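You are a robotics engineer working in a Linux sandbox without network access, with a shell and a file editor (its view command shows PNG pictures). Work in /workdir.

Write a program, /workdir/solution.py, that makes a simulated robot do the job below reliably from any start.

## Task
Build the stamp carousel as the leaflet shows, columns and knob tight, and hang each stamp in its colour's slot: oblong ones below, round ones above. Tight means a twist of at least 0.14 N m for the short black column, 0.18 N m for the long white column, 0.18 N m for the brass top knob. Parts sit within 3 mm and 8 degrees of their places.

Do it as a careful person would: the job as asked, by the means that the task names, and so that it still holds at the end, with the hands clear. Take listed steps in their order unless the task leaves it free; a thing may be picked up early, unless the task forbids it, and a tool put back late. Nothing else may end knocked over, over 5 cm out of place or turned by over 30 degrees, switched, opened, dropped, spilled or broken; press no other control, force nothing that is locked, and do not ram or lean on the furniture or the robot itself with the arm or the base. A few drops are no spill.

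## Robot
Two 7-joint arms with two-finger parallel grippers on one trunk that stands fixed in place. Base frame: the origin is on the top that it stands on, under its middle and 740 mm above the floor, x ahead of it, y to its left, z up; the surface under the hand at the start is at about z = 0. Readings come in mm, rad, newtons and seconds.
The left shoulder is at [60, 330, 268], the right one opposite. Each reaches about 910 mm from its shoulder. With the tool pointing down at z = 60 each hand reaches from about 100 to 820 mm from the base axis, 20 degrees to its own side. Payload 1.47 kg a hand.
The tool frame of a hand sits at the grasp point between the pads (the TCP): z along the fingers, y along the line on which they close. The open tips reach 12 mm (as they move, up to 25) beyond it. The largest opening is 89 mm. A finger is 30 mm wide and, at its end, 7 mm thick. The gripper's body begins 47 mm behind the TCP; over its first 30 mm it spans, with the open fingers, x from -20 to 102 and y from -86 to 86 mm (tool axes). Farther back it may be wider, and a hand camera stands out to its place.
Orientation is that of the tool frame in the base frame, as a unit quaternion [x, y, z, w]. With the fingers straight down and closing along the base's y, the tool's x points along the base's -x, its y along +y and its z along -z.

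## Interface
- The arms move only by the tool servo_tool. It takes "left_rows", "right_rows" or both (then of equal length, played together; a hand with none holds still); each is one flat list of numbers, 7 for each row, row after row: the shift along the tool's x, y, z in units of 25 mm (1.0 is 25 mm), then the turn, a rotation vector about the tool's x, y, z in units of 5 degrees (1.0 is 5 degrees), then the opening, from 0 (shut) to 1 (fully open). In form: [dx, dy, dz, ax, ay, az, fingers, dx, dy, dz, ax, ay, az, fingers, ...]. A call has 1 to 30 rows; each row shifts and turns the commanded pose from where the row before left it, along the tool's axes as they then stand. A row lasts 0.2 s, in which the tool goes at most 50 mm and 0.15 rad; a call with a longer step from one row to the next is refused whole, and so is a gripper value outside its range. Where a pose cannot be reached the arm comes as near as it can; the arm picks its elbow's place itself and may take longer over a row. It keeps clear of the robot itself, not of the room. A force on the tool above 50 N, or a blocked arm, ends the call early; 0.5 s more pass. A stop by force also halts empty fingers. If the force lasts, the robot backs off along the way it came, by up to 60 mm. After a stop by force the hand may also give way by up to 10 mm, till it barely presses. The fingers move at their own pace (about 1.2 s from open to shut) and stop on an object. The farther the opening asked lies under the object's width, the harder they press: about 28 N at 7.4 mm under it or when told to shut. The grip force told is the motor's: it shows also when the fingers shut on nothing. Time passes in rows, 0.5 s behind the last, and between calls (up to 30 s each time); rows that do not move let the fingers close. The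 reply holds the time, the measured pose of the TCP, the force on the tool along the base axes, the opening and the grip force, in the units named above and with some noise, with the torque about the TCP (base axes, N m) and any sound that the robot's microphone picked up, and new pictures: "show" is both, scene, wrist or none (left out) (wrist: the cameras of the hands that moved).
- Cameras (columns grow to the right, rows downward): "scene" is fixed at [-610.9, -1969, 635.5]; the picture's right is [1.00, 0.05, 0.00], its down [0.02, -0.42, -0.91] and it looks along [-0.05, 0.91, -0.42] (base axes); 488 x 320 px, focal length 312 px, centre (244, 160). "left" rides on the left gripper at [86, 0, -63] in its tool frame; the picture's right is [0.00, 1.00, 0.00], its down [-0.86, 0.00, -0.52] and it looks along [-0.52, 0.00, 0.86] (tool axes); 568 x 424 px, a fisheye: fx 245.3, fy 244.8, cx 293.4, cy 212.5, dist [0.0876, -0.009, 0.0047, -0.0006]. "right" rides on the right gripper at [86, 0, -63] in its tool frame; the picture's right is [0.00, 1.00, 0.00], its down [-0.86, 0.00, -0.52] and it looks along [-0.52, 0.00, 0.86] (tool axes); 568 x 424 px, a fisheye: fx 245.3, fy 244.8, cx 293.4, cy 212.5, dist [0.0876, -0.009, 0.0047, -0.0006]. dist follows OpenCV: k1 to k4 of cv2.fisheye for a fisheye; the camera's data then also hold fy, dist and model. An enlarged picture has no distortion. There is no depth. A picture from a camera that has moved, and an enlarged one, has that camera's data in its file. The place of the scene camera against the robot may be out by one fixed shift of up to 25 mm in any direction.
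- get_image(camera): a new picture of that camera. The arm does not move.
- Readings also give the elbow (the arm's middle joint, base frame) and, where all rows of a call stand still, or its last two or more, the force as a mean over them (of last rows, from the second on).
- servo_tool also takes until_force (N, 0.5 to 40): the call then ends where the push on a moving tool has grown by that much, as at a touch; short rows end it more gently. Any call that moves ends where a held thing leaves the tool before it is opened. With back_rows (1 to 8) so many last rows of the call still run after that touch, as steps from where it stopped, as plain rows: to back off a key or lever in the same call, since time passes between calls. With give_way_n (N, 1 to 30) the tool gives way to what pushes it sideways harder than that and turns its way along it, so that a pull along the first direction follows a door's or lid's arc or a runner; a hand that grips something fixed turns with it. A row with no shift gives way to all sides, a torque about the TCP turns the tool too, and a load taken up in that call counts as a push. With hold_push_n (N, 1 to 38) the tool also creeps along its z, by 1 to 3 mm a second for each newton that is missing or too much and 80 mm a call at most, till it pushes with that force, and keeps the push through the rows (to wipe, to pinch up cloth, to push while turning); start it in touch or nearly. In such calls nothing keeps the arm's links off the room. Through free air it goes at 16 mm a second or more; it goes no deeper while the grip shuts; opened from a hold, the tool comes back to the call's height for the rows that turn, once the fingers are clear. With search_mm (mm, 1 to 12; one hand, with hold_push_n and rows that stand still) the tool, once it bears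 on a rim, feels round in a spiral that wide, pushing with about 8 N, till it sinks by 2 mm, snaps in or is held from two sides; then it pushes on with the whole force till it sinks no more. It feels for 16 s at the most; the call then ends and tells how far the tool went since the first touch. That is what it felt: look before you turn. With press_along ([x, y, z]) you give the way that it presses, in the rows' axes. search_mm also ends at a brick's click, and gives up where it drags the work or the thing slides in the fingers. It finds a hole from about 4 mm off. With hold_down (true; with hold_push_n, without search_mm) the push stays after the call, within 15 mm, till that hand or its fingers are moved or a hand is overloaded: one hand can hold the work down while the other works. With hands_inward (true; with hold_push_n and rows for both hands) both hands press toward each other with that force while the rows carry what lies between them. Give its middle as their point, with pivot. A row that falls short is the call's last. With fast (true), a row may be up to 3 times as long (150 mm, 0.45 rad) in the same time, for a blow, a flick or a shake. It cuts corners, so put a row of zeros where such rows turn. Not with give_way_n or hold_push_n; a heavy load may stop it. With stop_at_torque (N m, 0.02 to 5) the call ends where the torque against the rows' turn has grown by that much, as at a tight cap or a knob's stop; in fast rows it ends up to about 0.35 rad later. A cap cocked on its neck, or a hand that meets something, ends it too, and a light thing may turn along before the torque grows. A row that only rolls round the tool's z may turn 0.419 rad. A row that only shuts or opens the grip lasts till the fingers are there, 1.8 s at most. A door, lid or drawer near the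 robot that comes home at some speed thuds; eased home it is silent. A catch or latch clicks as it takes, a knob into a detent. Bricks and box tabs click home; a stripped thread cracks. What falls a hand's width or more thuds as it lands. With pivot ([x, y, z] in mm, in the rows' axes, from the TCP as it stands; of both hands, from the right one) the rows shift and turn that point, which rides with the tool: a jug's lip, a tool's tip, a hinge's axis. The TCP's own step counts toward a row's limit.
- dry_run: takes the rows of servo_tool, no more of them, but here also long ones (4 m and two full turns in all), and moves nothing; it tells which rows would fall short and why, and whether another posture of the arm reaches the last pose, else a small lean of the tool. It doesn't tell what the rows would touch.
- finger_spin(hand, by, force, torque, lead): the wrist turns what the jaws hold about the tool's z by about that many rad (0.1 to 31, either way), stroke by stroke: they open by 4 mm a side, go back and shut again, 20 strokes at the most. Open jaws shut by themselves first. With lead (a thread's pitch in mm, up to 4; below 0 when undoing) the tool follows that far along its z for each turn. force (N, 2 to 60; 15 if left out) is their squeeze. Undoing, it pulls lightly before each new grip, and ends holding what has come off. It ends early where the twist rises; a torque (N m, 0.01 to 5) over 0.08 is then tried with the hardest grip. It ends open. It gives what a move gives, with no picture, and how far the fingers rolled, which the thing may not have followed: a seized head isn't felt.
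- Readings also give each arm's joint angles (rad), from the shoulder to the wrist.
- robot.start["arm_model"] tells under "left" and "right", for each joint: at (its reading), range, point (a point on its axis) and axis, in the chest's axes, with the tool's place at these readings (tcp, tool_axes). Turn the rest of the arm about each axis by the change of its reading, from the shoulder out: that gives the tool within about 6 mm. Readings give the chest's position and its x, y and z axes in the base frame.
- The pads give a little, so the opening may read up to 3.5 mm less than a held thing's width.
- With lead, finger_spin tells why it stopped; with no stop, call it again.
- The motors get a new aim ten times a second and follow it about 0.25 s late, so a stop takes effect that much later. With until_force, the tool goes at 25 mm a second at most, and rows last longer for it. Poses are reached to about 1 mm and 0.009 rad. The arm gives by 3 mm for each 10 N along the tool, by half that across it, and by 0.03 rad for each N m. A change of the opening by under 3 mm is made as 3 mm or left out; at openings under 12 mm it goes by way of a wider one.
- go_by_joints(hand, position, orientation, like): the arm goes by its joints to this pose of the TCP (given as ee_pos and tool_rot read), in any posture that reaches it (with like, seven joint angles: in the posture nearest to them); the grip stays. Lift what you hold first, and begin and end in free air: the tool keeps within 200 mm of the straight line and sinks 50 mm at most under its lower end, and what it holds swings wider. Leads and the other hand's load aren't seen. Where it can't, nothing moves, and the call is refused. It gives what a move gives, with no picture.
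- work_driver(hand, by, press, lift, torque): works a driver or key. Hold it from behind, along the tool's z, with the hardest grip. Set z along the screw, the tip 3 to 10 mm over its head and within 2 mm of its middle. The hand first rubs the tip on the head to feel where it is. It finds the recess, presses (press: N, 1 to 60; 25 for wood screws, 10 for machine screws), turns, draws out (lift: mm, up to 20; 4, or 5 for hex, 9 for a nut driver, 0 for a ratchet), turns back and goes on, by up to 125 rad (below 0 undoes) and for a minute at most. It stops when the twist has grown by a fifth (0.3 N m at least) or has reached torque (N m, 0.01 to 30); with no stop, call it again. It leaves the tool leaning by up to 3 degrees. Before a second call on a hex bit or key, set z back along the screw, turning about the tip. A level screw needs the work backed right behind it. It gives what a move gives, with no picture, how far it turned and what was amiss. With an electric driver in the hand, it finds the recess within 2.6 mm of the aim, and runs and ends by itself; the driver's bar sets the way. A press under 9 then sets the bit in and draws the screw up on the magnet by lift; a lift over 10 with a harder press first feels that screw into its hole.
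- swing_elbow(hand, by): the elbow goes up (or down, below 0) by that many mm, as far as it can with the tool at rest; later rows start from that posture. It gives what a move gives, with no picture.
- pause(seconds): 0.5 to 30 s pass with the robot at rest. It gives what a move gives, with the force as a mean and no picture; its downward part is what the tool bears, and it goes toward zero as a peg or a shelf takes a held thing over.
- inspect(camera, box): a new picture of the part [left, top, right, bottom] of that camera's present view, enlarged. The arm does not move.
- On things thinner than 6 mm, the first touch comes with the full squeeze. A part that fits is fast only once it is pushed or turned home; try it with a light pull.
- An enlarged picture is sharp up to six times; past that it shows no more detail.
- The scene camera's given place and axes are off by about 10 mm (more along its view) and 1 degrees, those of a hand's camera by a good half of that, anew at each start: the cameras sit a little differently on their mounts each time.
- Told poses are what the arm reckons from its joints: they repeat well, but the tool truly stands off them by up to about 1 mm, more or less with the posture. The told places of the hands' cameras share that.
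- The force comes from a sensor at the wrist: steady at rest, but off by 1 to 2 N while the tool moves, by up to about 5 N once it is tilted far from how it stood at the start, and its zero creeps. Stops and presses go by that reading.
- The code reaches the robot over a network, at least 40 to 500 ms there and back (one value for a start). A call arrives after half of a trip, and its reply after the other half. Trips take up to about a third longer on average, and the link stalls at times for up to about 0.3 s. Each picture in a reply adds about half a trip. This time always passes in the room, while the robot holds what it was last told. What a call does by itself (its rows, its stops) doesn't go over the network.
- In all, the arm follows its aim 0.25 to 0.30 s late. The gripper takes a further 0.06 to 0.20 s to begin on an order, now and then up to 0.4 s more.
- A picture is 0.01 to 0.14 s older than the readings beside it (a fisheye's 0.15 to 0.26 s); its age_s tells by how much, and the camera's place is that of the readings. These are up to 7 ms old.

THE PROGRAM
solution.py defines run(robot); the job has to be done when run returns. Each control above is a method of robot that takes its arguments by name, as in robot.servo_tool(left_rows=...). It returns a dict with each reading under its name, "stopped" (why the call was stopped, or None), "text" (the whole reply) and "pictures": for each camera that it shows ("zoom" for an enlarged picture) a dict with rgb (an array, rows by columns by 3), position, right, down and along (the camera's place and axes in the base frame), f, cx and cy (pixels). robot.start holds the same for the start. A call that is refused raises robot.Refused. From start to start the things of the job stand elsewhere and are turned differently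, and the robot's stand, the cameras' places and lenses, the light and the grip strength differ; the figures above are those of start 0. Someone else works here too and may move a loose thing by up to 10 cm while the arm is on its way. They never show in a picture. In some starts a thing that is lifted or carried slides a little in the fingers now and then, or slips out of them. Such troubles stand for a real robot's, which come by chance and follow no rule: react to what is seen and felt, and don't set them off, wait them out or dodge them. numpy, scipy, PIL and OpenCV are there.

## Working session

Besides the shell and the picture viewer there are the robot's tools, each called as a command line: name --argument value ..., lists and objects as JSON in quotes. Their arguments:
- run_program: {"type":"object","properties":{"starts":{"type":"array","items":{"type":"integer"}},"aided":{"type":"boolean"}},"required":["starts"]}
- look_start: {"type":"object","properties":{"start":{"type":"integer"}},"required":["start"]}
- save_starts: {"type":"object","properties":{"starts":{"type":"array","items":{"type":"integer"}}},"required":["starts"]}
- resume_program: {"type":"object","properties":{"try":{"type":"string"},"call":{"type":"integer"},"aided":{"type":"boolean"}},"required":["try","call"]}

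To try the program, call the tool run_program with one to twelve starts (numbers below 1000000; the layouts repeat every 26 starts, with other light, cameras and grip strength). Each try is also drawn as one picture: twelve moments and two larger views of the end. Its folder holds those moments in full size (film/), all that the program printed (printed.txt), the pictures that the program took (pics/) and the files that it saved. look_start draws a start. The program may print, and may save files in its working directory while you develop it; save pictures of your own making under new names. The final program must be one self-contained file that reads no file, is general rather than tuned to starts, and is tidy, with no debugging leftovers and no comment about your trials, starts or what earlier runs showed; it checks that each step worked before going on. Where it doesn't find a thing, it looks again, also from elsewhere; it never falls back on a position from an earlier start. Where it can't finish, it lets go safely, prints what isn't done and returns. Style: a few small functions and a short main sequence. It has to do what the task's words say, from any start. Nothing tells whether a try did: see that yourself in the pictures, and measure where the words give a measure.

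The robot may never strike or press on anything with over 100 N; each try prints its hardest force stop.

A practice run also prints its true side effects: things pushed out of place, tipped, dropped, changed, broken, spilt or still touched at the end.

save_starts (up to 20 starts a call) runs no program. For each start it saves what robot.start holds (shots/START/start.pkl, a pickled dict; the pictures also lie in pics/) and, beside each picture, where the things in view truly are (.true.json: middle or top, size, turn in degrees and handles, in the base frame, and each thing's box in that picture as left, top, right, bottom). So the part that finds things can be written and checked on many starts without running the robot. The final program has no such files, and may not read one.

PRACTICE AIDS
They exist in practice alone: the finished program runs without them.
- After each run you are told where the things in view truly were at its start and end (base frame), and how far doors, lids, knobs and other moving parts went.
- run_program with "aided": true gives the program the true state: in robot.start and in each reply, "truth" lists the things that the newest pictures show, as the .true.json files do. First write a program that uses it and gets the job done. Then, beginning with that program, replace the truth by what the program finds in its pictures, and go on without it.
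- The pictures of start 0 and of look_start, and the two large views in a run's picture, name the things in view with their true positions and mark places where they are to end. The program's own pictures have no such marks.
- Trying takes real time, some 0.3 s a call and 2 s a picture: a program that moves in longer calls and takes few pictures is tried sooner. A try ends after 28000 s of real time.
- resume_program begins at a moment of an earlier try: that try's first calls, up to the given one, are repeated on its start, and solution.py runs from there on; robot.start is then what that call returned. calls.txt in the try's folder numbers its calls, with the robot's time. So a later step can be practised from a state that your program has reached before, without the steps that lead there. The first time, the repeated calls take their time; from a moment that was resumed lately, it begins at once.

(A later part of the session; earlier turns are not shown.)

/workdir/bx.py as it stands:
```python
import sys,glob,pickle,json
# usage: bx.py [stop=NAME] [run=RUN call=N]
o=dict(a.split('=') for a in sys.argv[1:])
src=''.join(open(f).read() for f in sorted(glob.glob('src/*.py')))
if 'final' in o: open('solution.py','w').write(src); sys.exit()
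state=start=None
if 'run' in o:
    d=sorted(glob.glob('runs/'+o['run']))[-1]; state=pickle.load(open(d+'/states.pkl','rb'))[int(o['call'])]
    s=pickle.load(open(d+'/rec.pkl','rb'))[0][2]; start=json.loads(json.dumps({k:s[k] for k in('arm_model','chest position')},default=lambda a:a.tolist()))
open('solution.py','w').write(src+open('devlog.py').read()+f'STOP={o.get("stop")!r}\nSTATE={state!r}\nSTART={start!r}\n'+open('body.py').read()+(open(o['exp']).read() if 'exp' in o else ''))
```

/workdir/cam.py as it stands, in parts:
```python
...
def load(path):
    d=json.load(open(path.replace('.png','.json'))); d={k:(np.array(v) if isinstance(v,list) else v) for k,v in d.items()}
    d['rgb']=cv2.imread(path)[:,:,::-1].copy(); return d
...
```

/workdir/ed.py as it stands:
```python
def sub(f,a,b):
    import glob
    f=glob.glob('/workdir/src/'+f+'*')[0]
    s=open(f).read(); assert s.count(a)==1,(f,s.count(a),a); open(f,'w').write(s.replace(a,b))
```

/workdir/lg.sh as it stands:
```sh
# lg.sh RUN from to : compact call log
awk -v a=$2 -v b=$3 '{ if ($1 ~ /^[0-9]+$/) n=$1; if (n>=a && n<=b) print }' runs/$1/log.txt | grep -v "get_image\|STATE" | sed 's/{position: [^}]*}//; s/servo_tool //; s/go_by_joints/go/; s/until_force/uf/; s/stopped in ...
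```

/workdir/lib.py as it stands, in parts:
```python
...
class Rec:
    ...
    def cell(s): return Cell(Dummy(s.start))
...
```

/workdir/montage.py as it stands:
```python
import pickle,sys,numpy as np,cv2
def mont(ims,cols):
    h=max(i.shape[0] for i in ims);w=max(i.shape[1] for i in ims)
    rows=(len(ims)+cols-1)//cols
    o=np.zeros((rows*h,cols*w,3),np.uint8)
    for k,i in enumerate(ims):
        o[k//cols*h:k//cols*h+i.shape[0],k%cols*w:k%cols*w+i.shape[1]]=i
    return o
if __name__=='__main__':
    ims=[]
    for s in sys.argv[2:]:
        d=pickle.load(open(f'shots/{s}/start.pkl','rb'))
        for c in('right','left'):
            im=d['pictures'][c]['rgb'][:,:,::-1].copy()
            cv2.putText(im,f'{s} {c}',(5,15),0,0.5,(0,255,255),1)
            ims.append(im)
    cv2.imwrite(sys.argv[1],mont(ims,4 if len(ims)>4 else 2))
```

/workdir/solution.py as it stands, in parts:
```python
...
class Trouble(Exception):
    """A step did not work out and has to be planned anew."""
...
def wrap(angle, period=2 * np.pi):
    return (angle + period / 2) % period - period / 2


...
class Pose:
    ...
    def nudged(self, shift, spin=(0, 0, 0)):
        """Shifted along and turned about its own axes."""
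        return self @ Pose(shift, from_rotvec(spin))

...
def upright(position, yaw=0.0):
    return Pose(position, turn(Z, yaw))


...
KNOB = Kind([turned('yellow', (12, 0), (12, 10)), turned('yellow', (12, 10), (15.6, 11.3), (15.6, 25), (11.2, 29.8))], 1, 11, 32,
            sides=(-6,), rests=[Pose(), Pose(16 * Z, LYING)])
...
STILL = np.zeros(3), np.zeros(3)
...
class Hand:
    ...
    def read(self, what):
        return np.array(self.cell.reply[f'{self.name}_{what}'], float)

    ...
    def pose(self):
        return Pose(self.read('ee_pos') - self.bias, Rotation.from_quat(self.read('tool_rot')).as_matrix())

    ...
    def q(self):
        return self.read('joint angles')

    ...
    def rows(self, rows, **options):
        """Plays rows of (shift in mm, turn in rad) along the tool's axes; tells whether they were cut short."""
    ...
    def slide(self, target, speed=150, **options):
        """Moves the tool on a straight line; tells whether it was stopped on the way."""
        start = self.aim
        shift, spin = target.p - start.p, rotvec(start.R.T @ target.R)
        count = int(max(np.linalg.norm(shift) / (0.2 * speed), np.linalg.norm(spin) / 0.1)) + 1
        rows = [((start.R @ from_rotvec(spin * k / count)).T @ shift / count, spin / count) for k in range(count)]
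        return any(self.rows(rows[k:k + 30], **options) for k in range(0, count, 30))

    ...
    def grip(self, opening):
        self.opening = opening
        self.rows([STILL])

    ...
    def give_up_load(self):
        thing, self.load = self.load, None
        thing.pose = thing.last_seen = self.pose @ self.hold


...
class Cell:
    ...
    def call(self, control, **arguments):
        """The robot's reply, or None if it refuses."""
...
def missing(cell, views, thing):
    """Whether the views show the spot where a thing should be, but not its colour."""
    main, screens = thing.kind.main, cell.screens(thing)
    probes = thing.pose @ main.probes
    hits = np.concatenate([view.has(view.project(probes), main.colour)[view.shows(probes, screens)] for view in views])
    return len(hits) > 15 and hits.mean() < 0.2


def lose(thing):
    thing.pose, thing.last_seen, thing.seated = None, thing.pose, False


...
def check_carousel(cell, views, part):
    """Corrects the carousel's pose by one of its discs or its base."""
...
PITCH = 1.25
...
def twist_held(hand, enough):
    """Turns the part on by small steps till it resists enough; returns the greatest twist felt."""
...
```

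```bash
cd /workdir; cat body.py; cat e2.py; cat lib.py; ls runs | tail -12; T=1 W=260 sh lg.sh 031_start32 0 1000 | tail -70
```

```text
import builtins as _b
_states={}
def _P(p): return None if p is None else (p.p.tolist(),p.R.tolist())
def _U(p): return None if p is None else Pose(p[0],np.array(p[1]))
def dump(c):
    return dict(middle=c.middle.tolist(),shaken=c.shaken,
      things=[(_P(t.pose),_P(t.last_seen),bool(t.seated),bool(t.tight),float(t.label)) for t in c.things],
      hands=[(h.bias.tolist(),h.mount.tolist(),h.table_colour.tolist(),_P(h.aim),float(h.opening),h.load and c.things.index(h.load),_P(h.hold),h.rest.tolist()) for h in c.hands])
def undump(c,s):
    c.middle=np.array(s['middle']); c.shaken=s['shaken']
    for t,(a,b,d,e,f) in zip(c.things,s['things']): t.pose,t.last_seen,t.seated,t.tight,t.label=_U(a),_U(b),d,e,f
    for h,(a,b,tc,d,e,f,g,i) in zip(c.hands,s['hands']):
        h.bias,h.mount,h.table_colour,h.aim,h.opening,h.load,h.hold,h.rest=np.array(a),np.array(b),np.float32(tc),_U(d),e,f and c.things[f],_U(g),np.array(i)
def _hook(robot):
    G=globals(); note=robot.note; quiet=[0]
    def step(name,text):
        f=G[name]
        def g(*a):
            note('==',name,text(*a)); return f(*a)
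        G[name]=g
    step('take',lambda c,p:f'{p.thing.name} {p.hand.name} at {p.thing.pose.p} open {p.opening} hold axis {p.hold.axis.round(2).tolist()} d {np.degrees(p.hold.inverse().yaw):.0f}')
    for n in('hand_over','set_down','seat'): step(n,lambda c,h,*a:f'{h.load.name} {h.name}')
    step('locate',lambda c,t:t.name); step('check_seat',lambda c,h,t:t.name)
    for n in('find_carousel','check_all','leave','back_off'): step(n,lambda c:'')
    for n in('candidates','base_in'):
        def hush(*a,f=G[n]):
            quiet[0]+=1
            try: return f(*a)
            finally: quiet[0]-=1
        G[n]=hush
    f0=fit
    def fit_(views,thing,pose,screens,freedom,axes=np.eye(3),*a,**k):
        p,q=f0(views,thing,pose,screens,freedom,axes,*a,**k)
        if not quiet[0]:
            m=thing.kind.main.middle
            note(f'fit {_sys._getframe(1).f_code.co_name} {thing.name} q{q:.2f} d{(p@m-pose@m)@axes} w{np.degrees(rotvec(p.R@pose.R.T)@axes)} at{p.p}')
            _states[robot.n,len(_states)]=('fit',_sys._getframe(1).f_code.co_name,thing.name,_P(pose),_P(p),q,robot.npic,dump(views[0].hand.cell))
        return p,q
    G['fit']=fit_
    s0=search
    def search_(cell,views,lowest):
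        lost=cell.lost(); finds=s0(cell,views,lowest)
        for t in lost: note('search',t.name,'LOST' if not t.pose else f'{t.pose.p} ax{t.pose.axis} yaw {np.degrees(t.pose.yaw):.0f} lab {t.label:.1f}',' '.join('%.2f%s'%(r,'*' if t.pose and apart(p.p,t.pose.p)<1e-6 else '') for r,th,p in sorted(finds,key=lambda f:-f[0]) if th is t))
        return finds
    G['search']=search_
    a0=advance
    def advance_(cell,thing):
        _states[robot.n]=dump(cell); note('STATE',robot.n); t0=_time.process_time()
        if thing.name==STOP: raise SystemExit
        a0(cell,thing)
    G['advance']=advance_
    def print_(*a,**k):
        if k: return _b.print(*a,**k)
        _b.print(f'[{robot.n}]',*a); note('!!',*a); quiet.append(str(a))
        if sum('nowhere' in x for x in quiet[1:])>2: raise SystemExit
    G['print']=print_
_run=run
def run(robot):
    if STATE: robot.start=dict(START,**robot.start)
    robot=Logged(robot); _hook(robot)
    if STATE: globals()['survey']=lambda cell:undump(cell,STATE)
    try: _run(robot)
    except SystemExit: pass
    except Exception as e: robot.note(_tb.format_exc()); _b.print('CRASH',repr(e)[:200])
    finally: robot.close(); _pickle.dump(_states,open('states.pkl','wb'))
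_tighten=tighten
def tighten(cell, hand):
    thing = hand.load
    if 'knob' not in thing.name: return _tighten(cell,hand)
    pic=cell.call('get_image',camera='scene')['pictures']['scene']
    d=np.array([317,13,120.])-pic['position']; u=pic['cx']+pic['f']*(d@pic['right'])/(d@pic['along']); v=pic['cy']+pic['f']*(d@pic['down'])/(d@pic['along'])
    def T(tag):
        tq=hand.read('ft_torque')[2]
        t=cell.call('inspect',camera='scene',box=[int(u-12),int(v-20),int(u+12),int(v+16)])['truth']; t=t['things'] if isinstance(t,dict) else t
        cell.robot.note('T',tag,len(t),[(q['name'][:5],q['yaw']) for q in t if 'disc' in q['name'] or 'knob' in q['name'] or 'column' in q['name'] or 'foot' in q['name']],tq,round(np.degrees(hand.pose.yaw)),hand.read('gripper_force'))
    hand.give_up_load(); T('start')
    for _ in range(5):
        reply = cell.call('finger_spin', hand=hand.name, by=31, force=15, torque=0.04, lead=PITCH)
        hand.aim, hand.opening = hand.pose, hand.width; T('spin')
        if reply['stopped']: break
    cell.robot.note('STATE here')
    reply = cell.call('finger_spin', hand=hand.name, by=3, force=15, torque=0.22, lead=PITCH); hand.aim, hand.opening = hand.pose, hand.width; T('spin.22')
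    reply = cell.call('finger_spin', hand=hand.name, by=3, force=15, torque=0.3, lead=PITCH); hand.aim, hand.opening = hand.pose, hand.width; T('spin.3')
    reply = cell.call('finger_spin', hand=hand.name, by=3, force=15, torque=0.4, lead=PITCH); hand.aim, hand.opening = hand.pose, hand.width; T('spin.4')
    o=hand.opening; hand.grip(0)
    for k in range(6):
        hand.rows([(np.zeros(3), 0.06 * Z), STILL, STILL]); T(k)
    hand.grip(o); T('open'); hand.grip(0)
    for k in range(12):
        hand.rows([(np.zeros(3), -0.06 * Z), STILL, STILL]); T(-k)
    hand.grip(o); T('end'); raise SystemExit
def build(cell):
    all(see_to(cell,t) for t in cell.things if 'oblong' not in t.name)
import glob,pickle,json,time,os
exec(''.join(open(f).read() for f in sorted(glob.glob('/workdir/src/*.py'))))
np.set_printoptions(precision=1, suppress=True, linewidth=200)
from montage import mont
class Dummy:
    class Refused(Exception): pass
    def __init__(s,start): s.start=start
def shot(n): return Cell(Dummy(pickle.load(open(f'/workdir/shots/{n}/start.pkl','rb'))))
def draw(view,things,scale=2):
    im=cv2.resize(view.rgb[:,:,::-1],None,fx=scale,fy=scale,interpolation=cv2.INTER_CUBIC)
    for t,pose in things:
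        for part in t.kind.parts+t.kind.marks+t.kind.notches+t.kind.labels:
            _,px,_=view.outline(pose@part.corners)
            for u in px[view.framed(px)]: cv2.circle(im,tuple(np.rint((u+.5)*scale-.5).astype(int).tolist()),1,(255,0,255),-1)
    return im
PAL=dict(table=(150,140,110),steel=None,wood=(140,80,30),red=(255,0,0),orange=(255,140,0),yellow=(255,255,0),green=(0,170,0),teal=(0,220,220),blue=(0,0,255),purple=(170,0,220),grey=(120,150,190),white=(255,255,255),black=(0,0,0))
def labelmap(view):
    im=np.full(view.rgb.shape,90,np.uint8)
    for k,c in PAL.items():
        if c: im[view.bits&BITS[k]>0]=c[::-1]
    im[(view.bits&BITS['white']>0)&(view.bits&BITS['grey']>0)]=(240,210,190)
    return im
def explain(h,q):
    tool,near,far=h.arm.body(q); end=placed(tool,h.end_balls()); every=np.vstack([near[8:],far,end]); g=h.cell.solids().gap(every)
    it=h.cell.fixed(); k=int(np.argmin([Solids([i]).gap(every).min() for i in it]))
    return dict(q=q.round(2).tolist(),p=tool.p.round().tolist(),solid=round(g.min()),which=(k,int(g.argmin())),self1=round(ball_gap(end,near)),self2=round(ball_gap(far[-5:],near)+30),rival=round(ball_gap(every,h.other.berth())))
_route=Hand.route
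def route_dbg(s,goal):
    try: return _route(s,goal)
    except Trouble:
        os.environ.get('V') and print('ROUTE FAIL',s.name,explain(s,s.q),explain(s,goal),sep='\n  '); raise
Hand.route=route_dbg
class Rec:
    def __init__(s,run):
        s.dir=sorted(glob.glob(f'/workdir/runs/{run}'))[-1]; s.rec=pickle.load(open(s.dir+'/rec.pkl','rb'))
        s.files=sorted([f for f in glob.glob(s.dir+'/pics/*.png') if '/000_' not in f],key=lambda f:int(os.path.basename(f).split('_')[0]))
        s.start=s.rec[0][2]; s.shots=[]; reply=s.start; k=0; n=0
        for name,args,r in s.rec[1:]:
            if isinstance(r,str): continue
            n+=1
            if 'left_ee_pos' in r: reply=r
            for cam,p in r['pictures'].items():
                s.shots.append((cam,reply,p,s.files[k],n)); k+=1
        s.last=reply
    def cell(s): return Cell(Dummy(s.start))
    def view(s,c,k):
        cam,reply,p,f,n=s.shots[k]; c.reply=reply
        v=View(c.hands[cam=='right'],dict(p,rgb=cv2.imread(f)[:,:,::-1].copy())); v.k=k; return v
def truth(n):
    out={}
    for h in('left','right'):
        for t in json.load(open(f'/workdir/shots/{n%26}/pics/000_{h}.true.json'))['things']: out[t['name'].replace('slotted ','')]=t
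    return out
def report(c,n,finds=None):
    T=truth(n); o=[]
    for t in c.things[1:]:
        s=f'{t.name:20s}'
        if t.pose is None: s+=' LOST'
        else:
            s+=f' {t.pose.p.round()} ax{t.pose.axis.round(1)}'
            if t.name in T:
                tr=T[t.name]; s+=f" err{(t.pose.p[:2]-tr['centre'][:2])}"
                if 'oblong' in t.name: s+=' dyaw %.0f lab %.1f'%(np.degrees(wrap(t.pose.yaw-np.radians(tr['yaw']-90))),t.label)
                if 'disc' in t.name: s+=' dyaw %.1f'%np.degrees(wrap(t.pose.yaw-np.radians(tr['yaw'])))
        if finds: s+=' | '+' '.join('%.2f%s'%(r,'*' if p is t.pose else '' if p.axis[2]>.9 else 'L') for r,th,p in sorted(finds,key=lambda f:-f[0]) if th is t)
        o.append(s)
    return '\n'.join(o)
def crop(view,things,centre,half=60,scale=5,labels=False):
    u,v=np.rint(view.project(np.array(centre,float))).astype(int); k=int(half)
    im=draw(view,things,scale); pad=k*scale
    im=cv2.copyMakeBorder(im,pad,pad,pad,pad,0); u=int(np.clip(u,0,567)); v=int(np.clip(v,0,423))
    out=im[v*scale:(v+2*k)*scale,u*scale:(u+2*k)*scale]
    if labels:
        lm=cv2.copyMakeBorder(cv2.resize(labelmap(view),None,fx=scale,fy=scale,interpolation=0),pad,pad,pad,pad,0)
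        out=np.hstack([out,lm[v*scale:(v+2*k)*scale,u*scale:(u+2*k)*scale]])
    return out
def prepare(run,mid=None):
    r=Rec(run); c=r.cell()
    if mid is None:
        for k in range(5):
            q,p=base_in(c,r.view(c,k))
            if q>.4: break
        mid=p.p[:2]
    c.middle=np.array([*mid,0.]); c.base.pose=Pose(c.middle)
    vs=[r.view(c,k) for k in range(len(r.shots))]
    ps=[calibrate(c,h,[v for v in vs if v.hand is h]) for h in c.hands]
    c.base.pose=ps[0]; c.hands[1].bias=ps[1].p-ps[0].p
    return r,c,vs
def thing(c,name): return next(t for t in c.things if name in t.name)
def load_state(c,s):
    U=lambda p: None if p is None else Pose(p[0],np.array(p[1]))
    c.middle=np.array(s['middle'])
    for t,(a,b,d,e,f) in zip(c.things,s['things']): t.pose,t.last_seen,t.seated,t.tight,t.label=U(a),U(b),d,e,f
    for h,(a,b,tc,d,e,f,g,i) in zip(c.hands,s['hands']):
        h.bias,h.mount,h.table_colour,h.aim,h.opening,h.load,h.hold,h.rest=np.array(a),np.array(b),np.float32(tc),U(d),e,f and c.things[f],U(g),np.array(i)
def states(run): return pickle.load(open(sorted(glob.glob(f'/workdir/runs/{run}'))[-1]+'/states.pkl','rb'))
def surveyed(run):
    r=Rec(run); c=r.cell(); S=states(run); n=min(k for k in S if isinstance(k,int)); load_state(c,S[n]); poses=[t.pose for t in c.things]
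    for t in c.things[1:]: t.pose=None
    vs=[r.view(c,k) for k in range(len(r.shots)) if r.shots[k][4]<=n]
    for t,p in zip(c.things,poses): t.pose=p
    return r,c,vs
def fits(run):
    "yields (caller, thing, before, after, q, view) for the close fits of a run"
    r=Rec(run); c=r.cell()
    for k,v in states(run).items():
        if not isinstance(k,int):
            load_state(c,v[7]); yield k[0],v[1],thing(c,v[2]),Pose(v[3][0],np.array(v[3][1])),Pose(v[4][0],np.array(v[4][1])),v[5],(lambda k=v[6]-1:r.view(c,k)),c
020_start6
021_start5
022_start6
023_start7
024_start7
025_start7
026_start33
027_start33
028_start33
029_start32
030_start32
031_start32
# T spin.22 16 [('large', -90.0), ('small', -90.0)] -0.01 -176 0.0
20 931.6 finger_spin L {by:3,force:15,torque:0.3,lead:1.25} p[316.3,11.3,226.1] F[-0.1,-0.5,0.2] T[0.07,-0.01,-0.01] w48.0 j[0.66,-0.21,0.22,2.26,0.04,1.07,-2.08] fingers rolled:3.002 strokes:3
21  inspect  {box:[93,128,117,164]} pic8 8.89 times; it has an f, cx and cy of its own
# T spin.3 16 [('large', -90.0), ('small', -90.0)] -0.01 -168 0.1
22 963.7 finger_spin L {by:3,force:15,torque:0.4,lead:1.25} p[316.7,10.8,225.2] F[0.3,-0.5,0.2] T[0.08,0.06,-0.01] w48.0 j[0.52,-0.21,0.35,2.26,0.08,1.07,-0.65] fingers rolled:1.553 strokes:4 stopped:the twist at the wrist rose to the torque asked for
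23  inspect  {box:[93,128,117,164]} pic9 8.89 times; it has an f, cx and cy of its own
# T spin.4 16 [('large', -90.0), ('small', -100.0)] -0.01 -85 0.1
24 965.2 L {n:1,o:0} p[316.8,10.8,225.2] F[0.2,-0.6,0.4] T[0.09,0.03,-0.02] w31.7
25 966.4 L {n:3,o:0,w:[0.0,0.0,3.0]} p[316.8,10.9,225.2] F[-0.4,-0.4,0.6] T[0.02,0.01,0.31] w31.7
26  inspect  {box:[93,128,117,164]} pic10 8.89 times; it has an f, cx and cy of its own
# T 0 16 [('large', -91.0), ('small', -102.0)] 0.31 -87 22.7
27 967.7 L {n:3,o:0,w:[0.0,0.0,3.0]} p[316.8,11.0,225.2] F[-0.2,-0.3,0.3] T[0.03,0.01,0.26] w31.9
28  inspect  {box:[93,128,117,164]} pic11 8.89 times; it has an f, cx and cy of its own
# T 1 16 [('large', -91.0), ('small', -102.0)] 0.26 -91 22.9
29 969.0 L {n:3,o:0,w:[0.0,0.0,3.0]} p[316.8,11.0,225.2] F[0.2,-0.2,0.4] T[0.03,0.05,0.25] w31.9
30  inspect  {box:[93,128,117,164]} pic12 8.89 times; it has an f, cx and cy of its own
# T 2 16 [('large', -91.0), ('small', -102.0)] 0.25 -94 22.6
31 970.3 L {n:3,o:0,w:[0.0,0.0,3.0]} p[316.7,11.0,225.2] F[0.0,-0.6,0.4] T[0.1,0.02,0.21] w31.7
32  inspect  {box:[93,128,117,164]} pic13 8.89 times; it has an f, cx and cy of its own
# T 3 16 [('large', -91.0), ('small', -102.0)] 0.21 -98 22.5
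33 971.6 L {n:3,o:0,w:[0.0,0.0,3.0]} p[316.8,11.1,225.2] F[0.3,-0.3,0.3] T[0.07,0.04,0.23] w31.7
34  inspect  {box:[93,128,117,164]} pic14 8.89 times; it has an f, cx and cy of its own
# T 4 16 [('large', -91.0), ('small', -103.0)] 0.23 -101 23.3
35 972.9 L {n:3,o:0,w:[0.0,0.0,3.0]} p[316.8,11.2,225.2] F[-0.2,-0.5,0.5] T[0.07,-0.01,0.3] w31.7
36  inspect  {box:[93,128,117,164]} pic15 8.89 times; it has an f, cx and cy of its own
# T 5 16 [('large', -91.0), ('small', -103.0)] 0.3 -105 22.9
37 974.2 L {n:1,o:48} p[316.8,11.2,225.1] F[0.0,-0.7,0.3] T[0.1,0.01,-0.01] w47.5
38  inspect  {box:[93,128,117,164]} pic16 8.89 times; it has an f, cx and cy of its own
# T open 16 [('large', -91.0), ('small', -103.0)] -0.01 -105 0.0
39 975.7 L {n:1,o:0} p[316.8,11.2,225.1] F[0.0,-0.5,0.4] T[0.08,0.02,-0.02] w31.7
40 976.9 L {n:3,o:0,w:[0.0,0.0,-3.0]} p[316.8,11.2,225.2] F[0.1,0.0,0.6] T[0.02,-0.01,-0.19] w31.7
41  inspect  {box:[93,128,117,164]} pic17 8.89 times; it has an f, cx and cy of its own
# T 0 16 [('large', -88.0), ('small', -100.0)] -0.19 -102 22.8
42 978.1 L {n:3,o:0,w:[0.0,0.0,-3.0]} p[316.8,11.2,225.2] F[0.3,-0.3,0.2] T[0.06,0.02,-0.15] w31.7
43  inspect  {box:[93,128,117,164]} pic18 8.89 times; it has an f, cx and cy of its own
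# T -1 16 [('large', -85.0), ('small', -96.0)] -0.15 -99 22.3
44 979.4 L {n:3,o:0,w:[0.0,0.0,-3.0]} p[316.8,11.2,225.2] F[0.0,-0.4,0.5] T[0.08,0.0,-0.14] w31.7
45  inspect  {box:[93,128,117,164]} pic19 8.89 times; it has an f, cx and cy of its own
# T -2 16 [('large', -82.0), ('small', -93.0)] -0.14 -95 23.4
46 980.7 L {n:3,o:0,w:[0.0,0.0,-3.0]} p[316.8,11.2,225.2] F[0.1,-0.4,0.1] T[0.06,-0.01,-0.12] w31.7
47  inspect  {box:[93,128,117,164]} pic20 8.89 times; it has an f, cx and cy of its own
# T -3 16 [('large', -78.0), ('small', -90.0)] -0.12 -92 23.3
48 982.0 L {n:3,o:0,w:[0.0,0.0,-3.0]} p[316.8,11.2,225.2] F[-0.1,-0.3,0.4] T[0.05,-0.04,-0.11] w31.7
49  inspect  {box:[93,128,117,164]} pic21 8.89 times; it has an f, cx and cy of its own
# T -4 16 [('large', -75.0), ('small', -86.0)] -0.11 -88 22.9
50 983.3 L {n:3,o:0,w:[0.0,0.0,-3.0]} p[316.8,11.2,225.2] F[0.0,-0.4,0.6] T[0.09,-0.01,-0.08] w31.7
51  inspect  {box:[93,128,117,164]} pic22 8.89 times; it has an f, cx and cy of its own
# T -5 16 [('large', -71.0), ('small', -82.0)] -0.08 -85 22.8
52 984.6 L {n:3,o:0,w:[0.0,0.0,-3.0]} p[316.8,11.2,225.2] F[-0.1,-0.4,0.5] T[0.09,-0.06,-0.06] w31.7
53  inspect  {box:[93,128,117,164]} pic23 8.89 times; it has an f, cx and cy of its own
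# T -6 16 [('large', -68.0), ('small', -79.0)] -0.06 -81 22.4
54 985.9 L {n:3,o:0,w:[0.0,0.0,-3.0]} p[316.8,11.2,225.2] F[0.0,-0.5,0.6] T[0.09,0.0,-0.04] w31.7
55  inspect  {box:[93,128,117,164]} pic24 8.89 times; it has an f, cx and cy of its own
# T -7 16 [('large', -65.0), ('small', -76.0)] -0.04 -78 22.9
56 987.2 L {n:3,o:0,w:[0.0,0.0,-3.0]} p[316.8,11.2,225.2] F[0.1,-0.5,0.2] T[0.06,0.01,-0.02] w31.7
57  inspect  {box:[93,128,117,164]} pic25 8.89 times; it has an f, cx and cy of its own
# T -8 16 [('large', -61.0), ('small', -72.0)] -0.02 -75 23.1
58 988.4 L {n:3,o:0,w:[0.0,0.0,-3.0]} p[316.8,11.2,225.2] F[0.1,-0.3,0.5] T[0.04,0.02,-0.01] w31.7
59  inspect  {box:[93,128,117,164]} pic26 8.89 times; it has an f, cx and cy of its own
# T -9 16 [('large', -58.0), ('small', -69.0)] -0.01 -71 22.9
60 989.7 L {n:3,o:0,w:[0.0,0.0,-3.0]} p[316.8,11.2,225.2] F[0.4,-0.4,0.4] T[0.06,0.05,-0.02] w31.7
61  inspect  {box:[93,128,117,164]} pic27 8.89 times; it has an f, cx and cy of its own
# T -10 16 [('large', -54.0), ('small', -65.0)] -0.02 -68 23.0
62 991.0 L {n:3,o:0,w:[0.0,0.0,-3.0]} p[316.8,11.2,225.2] F[-0.3,-0.4,0.4] T[0.08,-0.03,-0.01] w31.7
63  inspect  {box:[93,128,117,164]} pic28 8.89 times; it has an f, cx and cy of its own
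# T -11 16 [('large', -51.0), ('small', -62.0)] -0.01 -64 22.8
64 992.3 L {n:1,o:48} p[316.8,11.2,225.2] F[0.1,-0.2,0.2] T[0.04,0.02,-0.01] w47.5
65  inspect  {box:[93,128,117,164]} pic29 8.89 times; it has an f, cx and cy of its own
# T end 16 [('large', -51.0), ('small', -62.0)] -0.01 -64 0.1
# real time 384
```

```bash
cd /workdir; ls v | head -80; ls runs/029_start32; cat runs/029_start32/printed.txt; cat shots/0/pics/000_scene.true.json | head -c 2500
```

```text
H.pkl
a.png
b.png
leaf.png
m1.png
m1.txt
m2.txt
t1.png
t2.png
calls.txt
film
film.png
log.txt
pics
printed.txt
rec.pkl
solution.py
states.pkl
[385] Trying again: the red round stamp does not go into its place.
[401] Trying again: the carousel is nowhere to be seen.
[415] Trying again: the carousel is nowhere to be seen.
[429] Trying again: the carousel is nowhere to be seen.
{"time_s": 0.0, "things": [{"name": "large slotted disc", "centre": [194.0, 517.0, 8.0], "size": [183.0, 183.0, 16.0], "yaw": -128.0, "tilt": 0, "foot_top_z": [0.0, 16.0], "box": [357, 98, 372, 105]}, {"name": "red oblong stamp", "centre": [79.0, 60.0, 33.0], "size": [42.0, 22.0, 65.0], "yaw": -107.0, "tilt": 0, "foot_top_z": [0.0, 65.0]}, {"name": "orange oblong stamp", "centre": [349.0, -295.0, 33.0], "size": [42.0, 22.0, 65.0], "yaw": -59.0, "tilt": 0, "foot_top_z": [0.0, 65.0], "box": [426, 127, 436, 140]}, {"name": "yellow oblong stamp", "centre": [367.0, -161.0, 33.0], "size": [42.0, 22.0, 65.0], "yaw": 12.0, "tilt": 0, "foot_top_z": [0.0, 65.0], "box": [418, 120, 427, 131]}, {"name": "green oblong stamp", "centre": [427.0, 137.0, 33.0], "size": [42.0, 22.0, 65.0], "yaw": 111.0, "tilt": 0, "foot_top_z": [0.0, 65.0]}, {"name": "teal oblong stamp", "centre": [129.0, -18.0, 33.0], "size": [42.0, 22.0, 65.0], "yaw": 89.0, "tilt": 0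, "foot_top_z": [0.0, 65.0]}, {"name": "blue oblong stamp", "centre": [422.0, -30.0, 33.0], "size": [42.0, 22.0, 65.0], "yaw": 171.0, "tilt": 0, "foot_top_z": [0.0, 65.0], "box": [417, 114, 425, 124]}, {"name": "purple oblong stamp", "centre": [484.0, 156.0, 33.0], "size": [42.0, 22.0, 65.0], "yaw": 71.0, "tilt": 0, "foot_top_z": [0.0, 65.0]}, {"name": "black oblong stamp", "centre": [360.0, -6.0, 33.0], "size": [42.0, 22.0, 65.0], "yaw": 145.0, "tilt": 0, "foot_top_z": [0.0, 65.0], "box": [406, 112, 414, 122]}, {"name": "small slotted disc", "centre": [515.0, 570.0, 8.0], "size": [133.0, 134.0, 16.0], "yaw": -177.0, "tilt": 0, "foot_top_z": [0.0, 16.0], "box": [398, 98, 407, 103]}, {"name": "red round stamp", "centre": [418.0, 49.0, 33.0], "size": [27.0, 27.0, 65.0], "yaw": 71.0, "tilt": 0, "foot_top_z": [0.0, 65.0], "box": [413, 110, 419, 120]}, {"name": "white round stamp", "centre": [451.0, -136.0, 33.0], "size": [27.0, 27.0, 65.0], "yaw": 93.0, "tilt": 0, "foot_top_z": [0.0, 65.0], "box": [433, 119, 439, 130]}, {"name": "green round stamp", "centre": [254.0, -218.0, 33.0], "size": [27.0, 27.0, 65.0], "yaw": 131.0, "tilt": 0, "foot_top_z": [0.0, 65.0], "box": [404, 122, 411, 134]}, {"name": "yellow round stamp", "centre": [97.0, -235.0, 33.0], "size": [27.0, 27.0, 65.0], "yaw": -36.0, "tilt": 0, "foot_top_z": [0.0, 65.0]}, {"name": "blue round stamp", "centre": [139.0, 100.0, 33.0], "size": [27.0, 27.0, 65.0], "yaw": 73.0, "tilt": 0, "foot_top_z": [0.0, 65.0], "box": [367, 107, 373, 117]}, {"name": "black round stamp", "cen
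```

View /workdir/v/leaf.png

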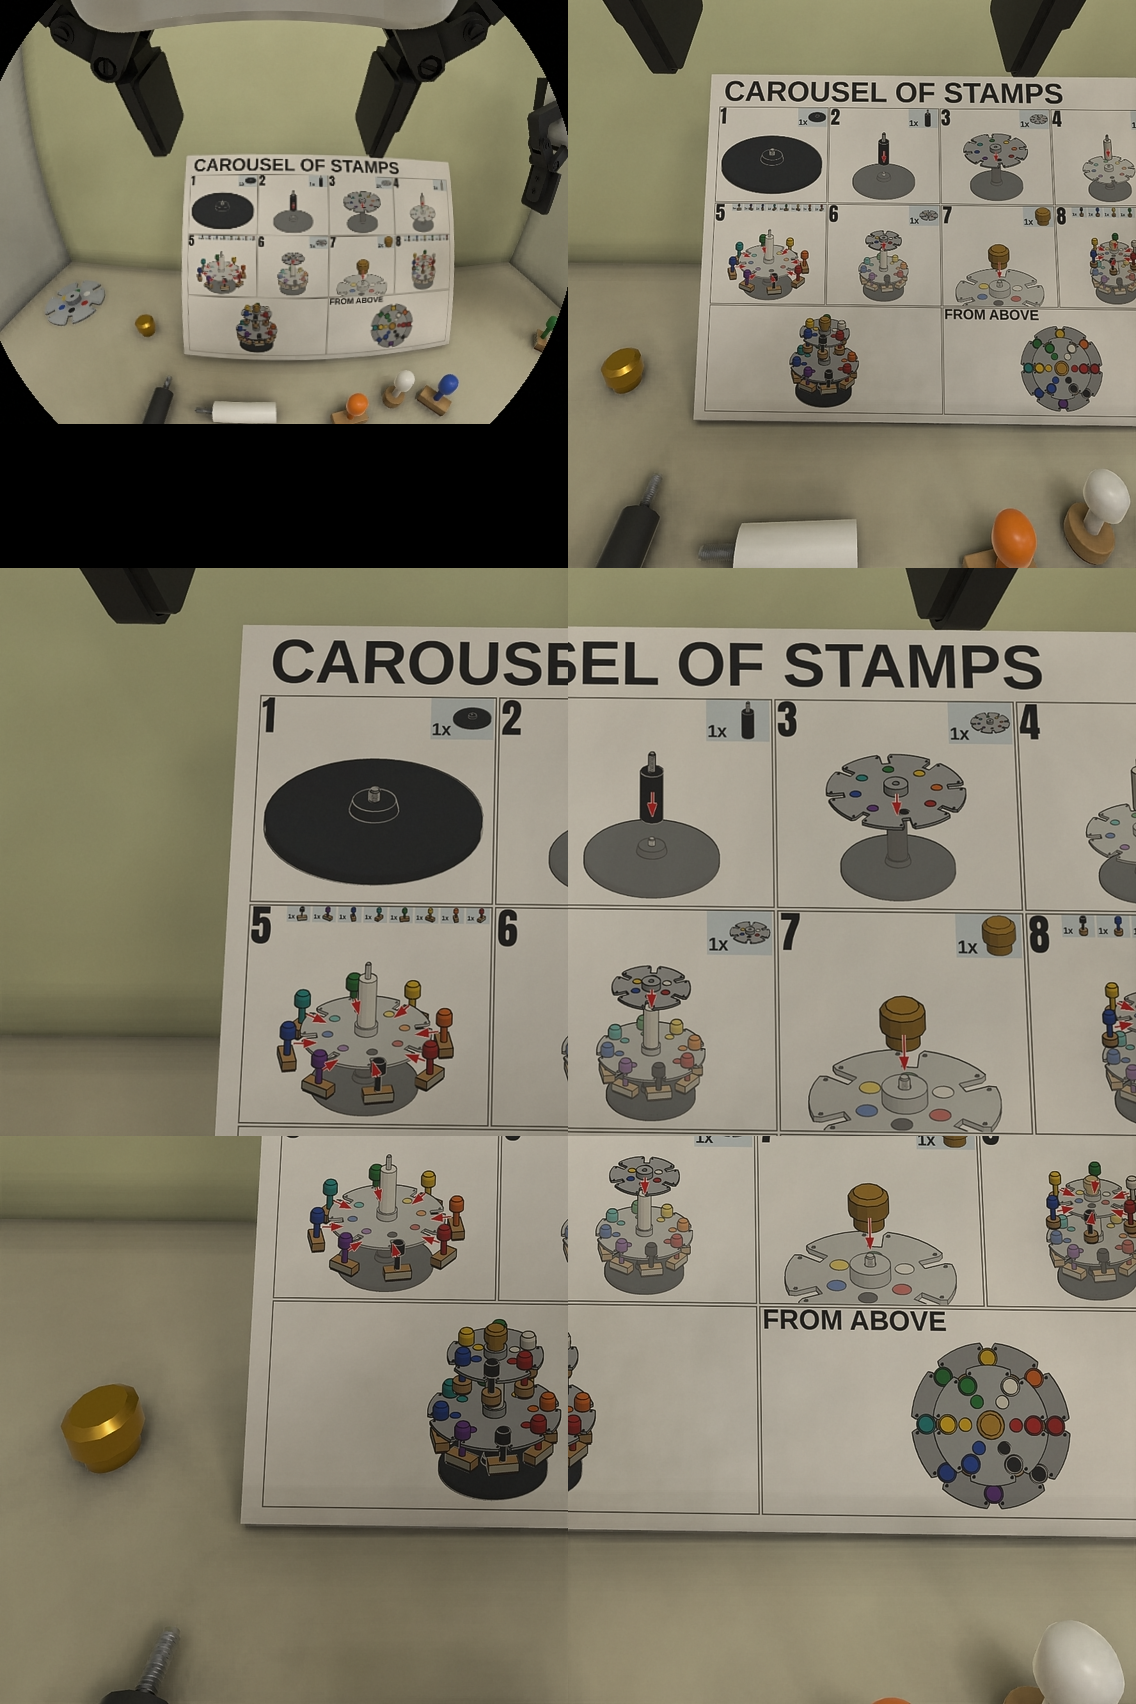

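```bash
cd /workdir; python3 - <<'E'
import json
d=json.load(open('shots/0/pics/000_scene.true.json'))
print({k:v for k,v in d.items() if k!='things'})
print([t['name'] for t in d['things']])
print(d['things'][-1])
E
ls runs/029_start32/film
```

```text
{'time_s': 0.0}
['large slotted disc', 'red oblong stamp', 'orange oblong stamp', 'yellow oblong stamp', 'green oblong stamp', 'teal oblong stamp', 'blue oblong stamp', 'purple oblong stamp', 'black oblong stamp', 'small slotted disc', 'red round stamp', 'white round stamp', 'green round stamp', 'yellow round stamp', 'blue round stamp', 'black round stamp']
{'name': 'black round stamp', 'centre': [238.0, -161.0, 33.0], 'size': [27.0, 27.0, 65.0], 'yaw': -39.0, 'tilt': 0, 'foot_top_z': [0.0, 65.0], 'box': [398, 119, 404, 131]}
00_0s.png
01_24s.png
02_54s.png
03_102s.png
04_128s.png
05_162s.png
06_202s.png
07_346s.png
08_429s.png
09_650s.png
10_879s.png
11_1032s.png
```

```bash
cd /workdir; cat ed.py; python3 - <<'E'
from ed import sub
sub('70','''    thing = hand.load
    hand.give_up_load()
    for _ in range(5):
        reply = cell.call('finger_spin', hand=hand.name, by=31, force=15, torque=thing.twist + 0.08, lead=PITCH)
        hand.aim, hand.opening = hand.pose, hand.width
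        if reply and reply['stopped'] and twist_held(hand, 0.3) > thing.twist + 0.03:
            thing.tight = True
            return
''','''    thing = hand.load
    torque = KNOB_TORQUE if thing.kind is KNOB else COLUMN_TORQUE
    hand.give_up_load()
    for _ in range(5):
        reply = cell.call('finger_spin', hand=hand.name, by=31, force=15, torque=torque, lead=PITCH)
        hand.aim, hand.opening = hand.pose, hand.width
        if reply and reply['stopped'] and holds_twist(hand, thing.twist + 0.04):
            thing.tight = True
            return
''')
sub('70','''def twist_held(hand, enough):
    """Turns the part on by small steps till it resists enough; returns the greatest twist felt."""
    opening, idle, twists = hand.opening, hand.read('ft_torque')[2], [0]
    sense = 1 if hand.q[6] < 2.5 else 0
    hand.slide(hand.aim.nudged([0, 0, 0], [0, 0, 0.5 * (sense - 1)]))
    hand.grip(0)
    while max(twists) < enough and len(twists) < 7:
        hand.rows([(np.zeros(3), 0.05 * Z), STILL, STILL])
        twists.append(hand.read('ft_torque')[2] - idle)
    hand.grip(opening)
    return max(twists)
''','''def holds_twist(hand, twist):
    """Grips the part and turns it on by a few small steps; tells whether it resists with that twist."""
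    if hand.q[6] > 2.5:
        hand.slide(hand.aim.nudged([0, 0, 0], -0.5 * Z))
    opening, idle = hand.opening, hand.read('ft_torque')[2]
    hand.grip(0)
    for _ in range(8):
        hand.rows([(np.zeros(3), 0.035 * Z), STILL, STILL])
        if held := hand.read('ft_torque')[2] - idle >= twist:
            break
    hand.grip(opening)
    return held
''')
sub('70','''PITCH = 1.25
''','''PITCH = 1.25
COLUMN_TORQUE, KNOB_TORQUE = 0.35, 0.25  # the columns get more, so that they do not turn on when the knob is tightened
''')
sub('70','''    if not thing.seated:
        raise Trouble(f'the {thing.name} does not sit right')
''','''    if not thing.seated:
        raise Trouble(f'the {thing.name} does not sit right')
    if thing.twist:
        cell.wound = thing.support.pose.yaw
''')
sub('70','''    """Looks the finished carousel over from all sides for stamps that are no longer in their slots."""''',
'''    """Looks the finished carousel over for stamps that have left their slots and for threads that were turned back."""''')
sub('70','''    for disc in {thing.support for thing in cell.things if thing.hangs}:
        check_carousel(cell, views, disc)
    for thing in cell.things:
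        if thing.hangs and missing(cell, views, thing):
            lose(thing)
''','''    for thing in cell.things[1:]:
        if thing.kind.is_plate:
            check_carousel(cell, views, thing)
        elif thing.hangs and missing(cell, views, thing):
            lose(thing)
        elif thing.kind is KNOB and wrap(thing.support.pose.yaw - cell.wound) > np.radians(4):
            thing.seated = thing.tight = False
''')
sub('40','''        self.verdicts = {}''','''        self.wound = 0.0  # how its uppermost disc was turned when the last thread was tightened
        self.verdicts = {}''')
sub('15',"large, Pose(90 * Z), keyed=True)","large, upright(90 * Z, np.radians(4)), keyed=True)")
E
sed -i 's/return dict(middle=c.middle.tolist(),shaken=c.shaken,/return dict(middle=c.middle.tolist(),shaken=c.shaken,wound=float(c.wound),/; s/c.shaken=s\[.shaken.\]$/c.shaken=s["shaken"]; c.wound=s.get("wound",0)/' body.py; grep -n wound body.py | cut -c1-150; python3 bx.py; python3 -c "import ast;ast.parse(open('solution.py').read())"; timeout 500 python3 t12.py 3 | tail -5
```

```text
def sub(f,a,b):
    import glob
    f=glob.glob('/workdir/src/'+f+'*')[0]
    s=open(f).read(); assert s.count(a)==1,(f,s.count(a),a); open(f,'w').write(s.replace(a,b))
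6:    return dict(middle=c.middle.tolist(),shaken=c.shaken,wound=float(c.wound),
10:    c.middle=np.array(s['middle']); c.shaken=s["shaken"]; c.wound=s.get("wound",0)
3 OK  85 439 13s Lshbl/l36/p6 Ryero DOWN Llowh/l11/p6
```

run_program --starts '[34]' --aided true

```text
start 34: the program ran to its end; ended at 689 s after 292 calls; force stops 0; side effects: car high is still touched; picture: runs/032_start34/film.png
truly, at the start (base frame, mm): large slotted disc middle [254.0, 368.0, 8.0], turned 107.0 degrees; red oblong stamp middle [363.0, -236.0, 33.0], turned 83.0 degrees; orange oblong stamp middle [439.0, 139.0, 33.0], turned -152.0 degrees; yellow oblong stamp middle [435.0, -518.0, 33.0], turned -162.0 degrees; green oblong stamp middle [251.0, -513.0, 33.0], turned 132.0 degrees; teal oblong stamp middle [196.0, -88.0, 33.0], turned -82.0 degrees; blue oblong stamp middle [180.0, -466.0, 33.0], turned -102.0 degrees; purple oblong stamp middle [408.0, -105.0, 33.0], turned 139.0 degrees; black oblong stamp middle [465.0, -307.0, 33.0], turned 5.0 degrees; small slotted disc middle [549.0, 430.0, 8.0], turned 42.0 degrees; red round stamp middle [197.0, -291.0, 33.0], turned 102.0 degrees; white round stamp middle [300.0, -230.0, 33.0], turned 7.0 degrees; green round stamp middle [279.0, -312.0, 33.0], turned 153.0 degrees; yellow round stamp middle [451.0, -182.0, 33.0], turned -120.0 degrees; blue round stamp middle [74.0, -185.0, 33.0], turned -150.0 degrees; black round stamp middle [460.0, 37.0, 33.0], turned 11.0 degrees
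truly, at the end (base frame, mm): large slotted disc middle [319.0, 10.0, 94.0], turned -84.0 degrees; red oblong stamp middle [363.0, -236.0, 33.0], turned 83.0 degrees; orange oblong stamp middle [439.0, 139.0, 33.0], turned -152.0 degrees; yellow oblong stamp middle [435.0, -518.0, 33.0], turned -162.0 degrees; green oblong stamp middle [251.0, -513.0, 33.0], turned 132.0 degrees; teal oblong stamp middle [196.0, -88.0, 33.0], turned -82.0 degrees; blue oblong stamp middle [180.0, -466.0, 33.0], turned -102.0 degrees; purple oblong stamp middle [408.0, -105.0, 33.0], turned 139.0 degrees; black oblong stamp middle [465.0, -307.0, 33.0], turned 5.0 degrees; small slotted disc middle [549.0, 430.0, 8.0], turned 42.0 degrees; red round stamp middle [197.0, -291.0, 33.0], turned 102.0 degrees; white round stamp middle [300.0, -230.0, 33.0], turned 7.0 degrees; green round stamp middle [279.0, -312.0, 33.0], turned 153.0 degrees; yellow round stamp middle [451.0, -182.0, 33.0], turned -120.0 degrees; blue round stamp middle [74.0, -185.0, 33.0], turned -150.0 degrees; black round stamp middle [460.0, 37.0, 33.0], turned 11.0 degrees
[68] Trying again: the short black column is not where it was.
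[145] Trying again: something is in the way of the long white column.
[151] Trying again: something is in the way of the long white column.
[157] Trying again: something is in the way of the long white column.
[163] Trying again: something is in the way of the long white column.
[169] Trying again: something is in the way of the long white column.
[182] Trying again: the long white column is not where it was.
[227] Trying again: the fingers touched something on their way to the long white column.
[235] Trying again: something is in the way of the long white column.
[241] Trying again: something is in the way of the long white column.
[268] Trying again: the fingers touched something on their way to the long white column.
[276] Trying again: something is in the way of the long white column.
[283] Trying again: something is in the way of the long white column.
[289] Trying again: something is in the way of the long white column.
[290] Not done: long white column, red oblong stamp, orange oblong stamp, yellow oblong stamp, green oblong stamp, teal oblong stamp, blue oblong stamp, purple oblong stamp, black oblong stamp, small disc, brass knob, red round stamp, white round stamp, green round stamp, yellow round stamp, blue round stamp, black round stamp
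```

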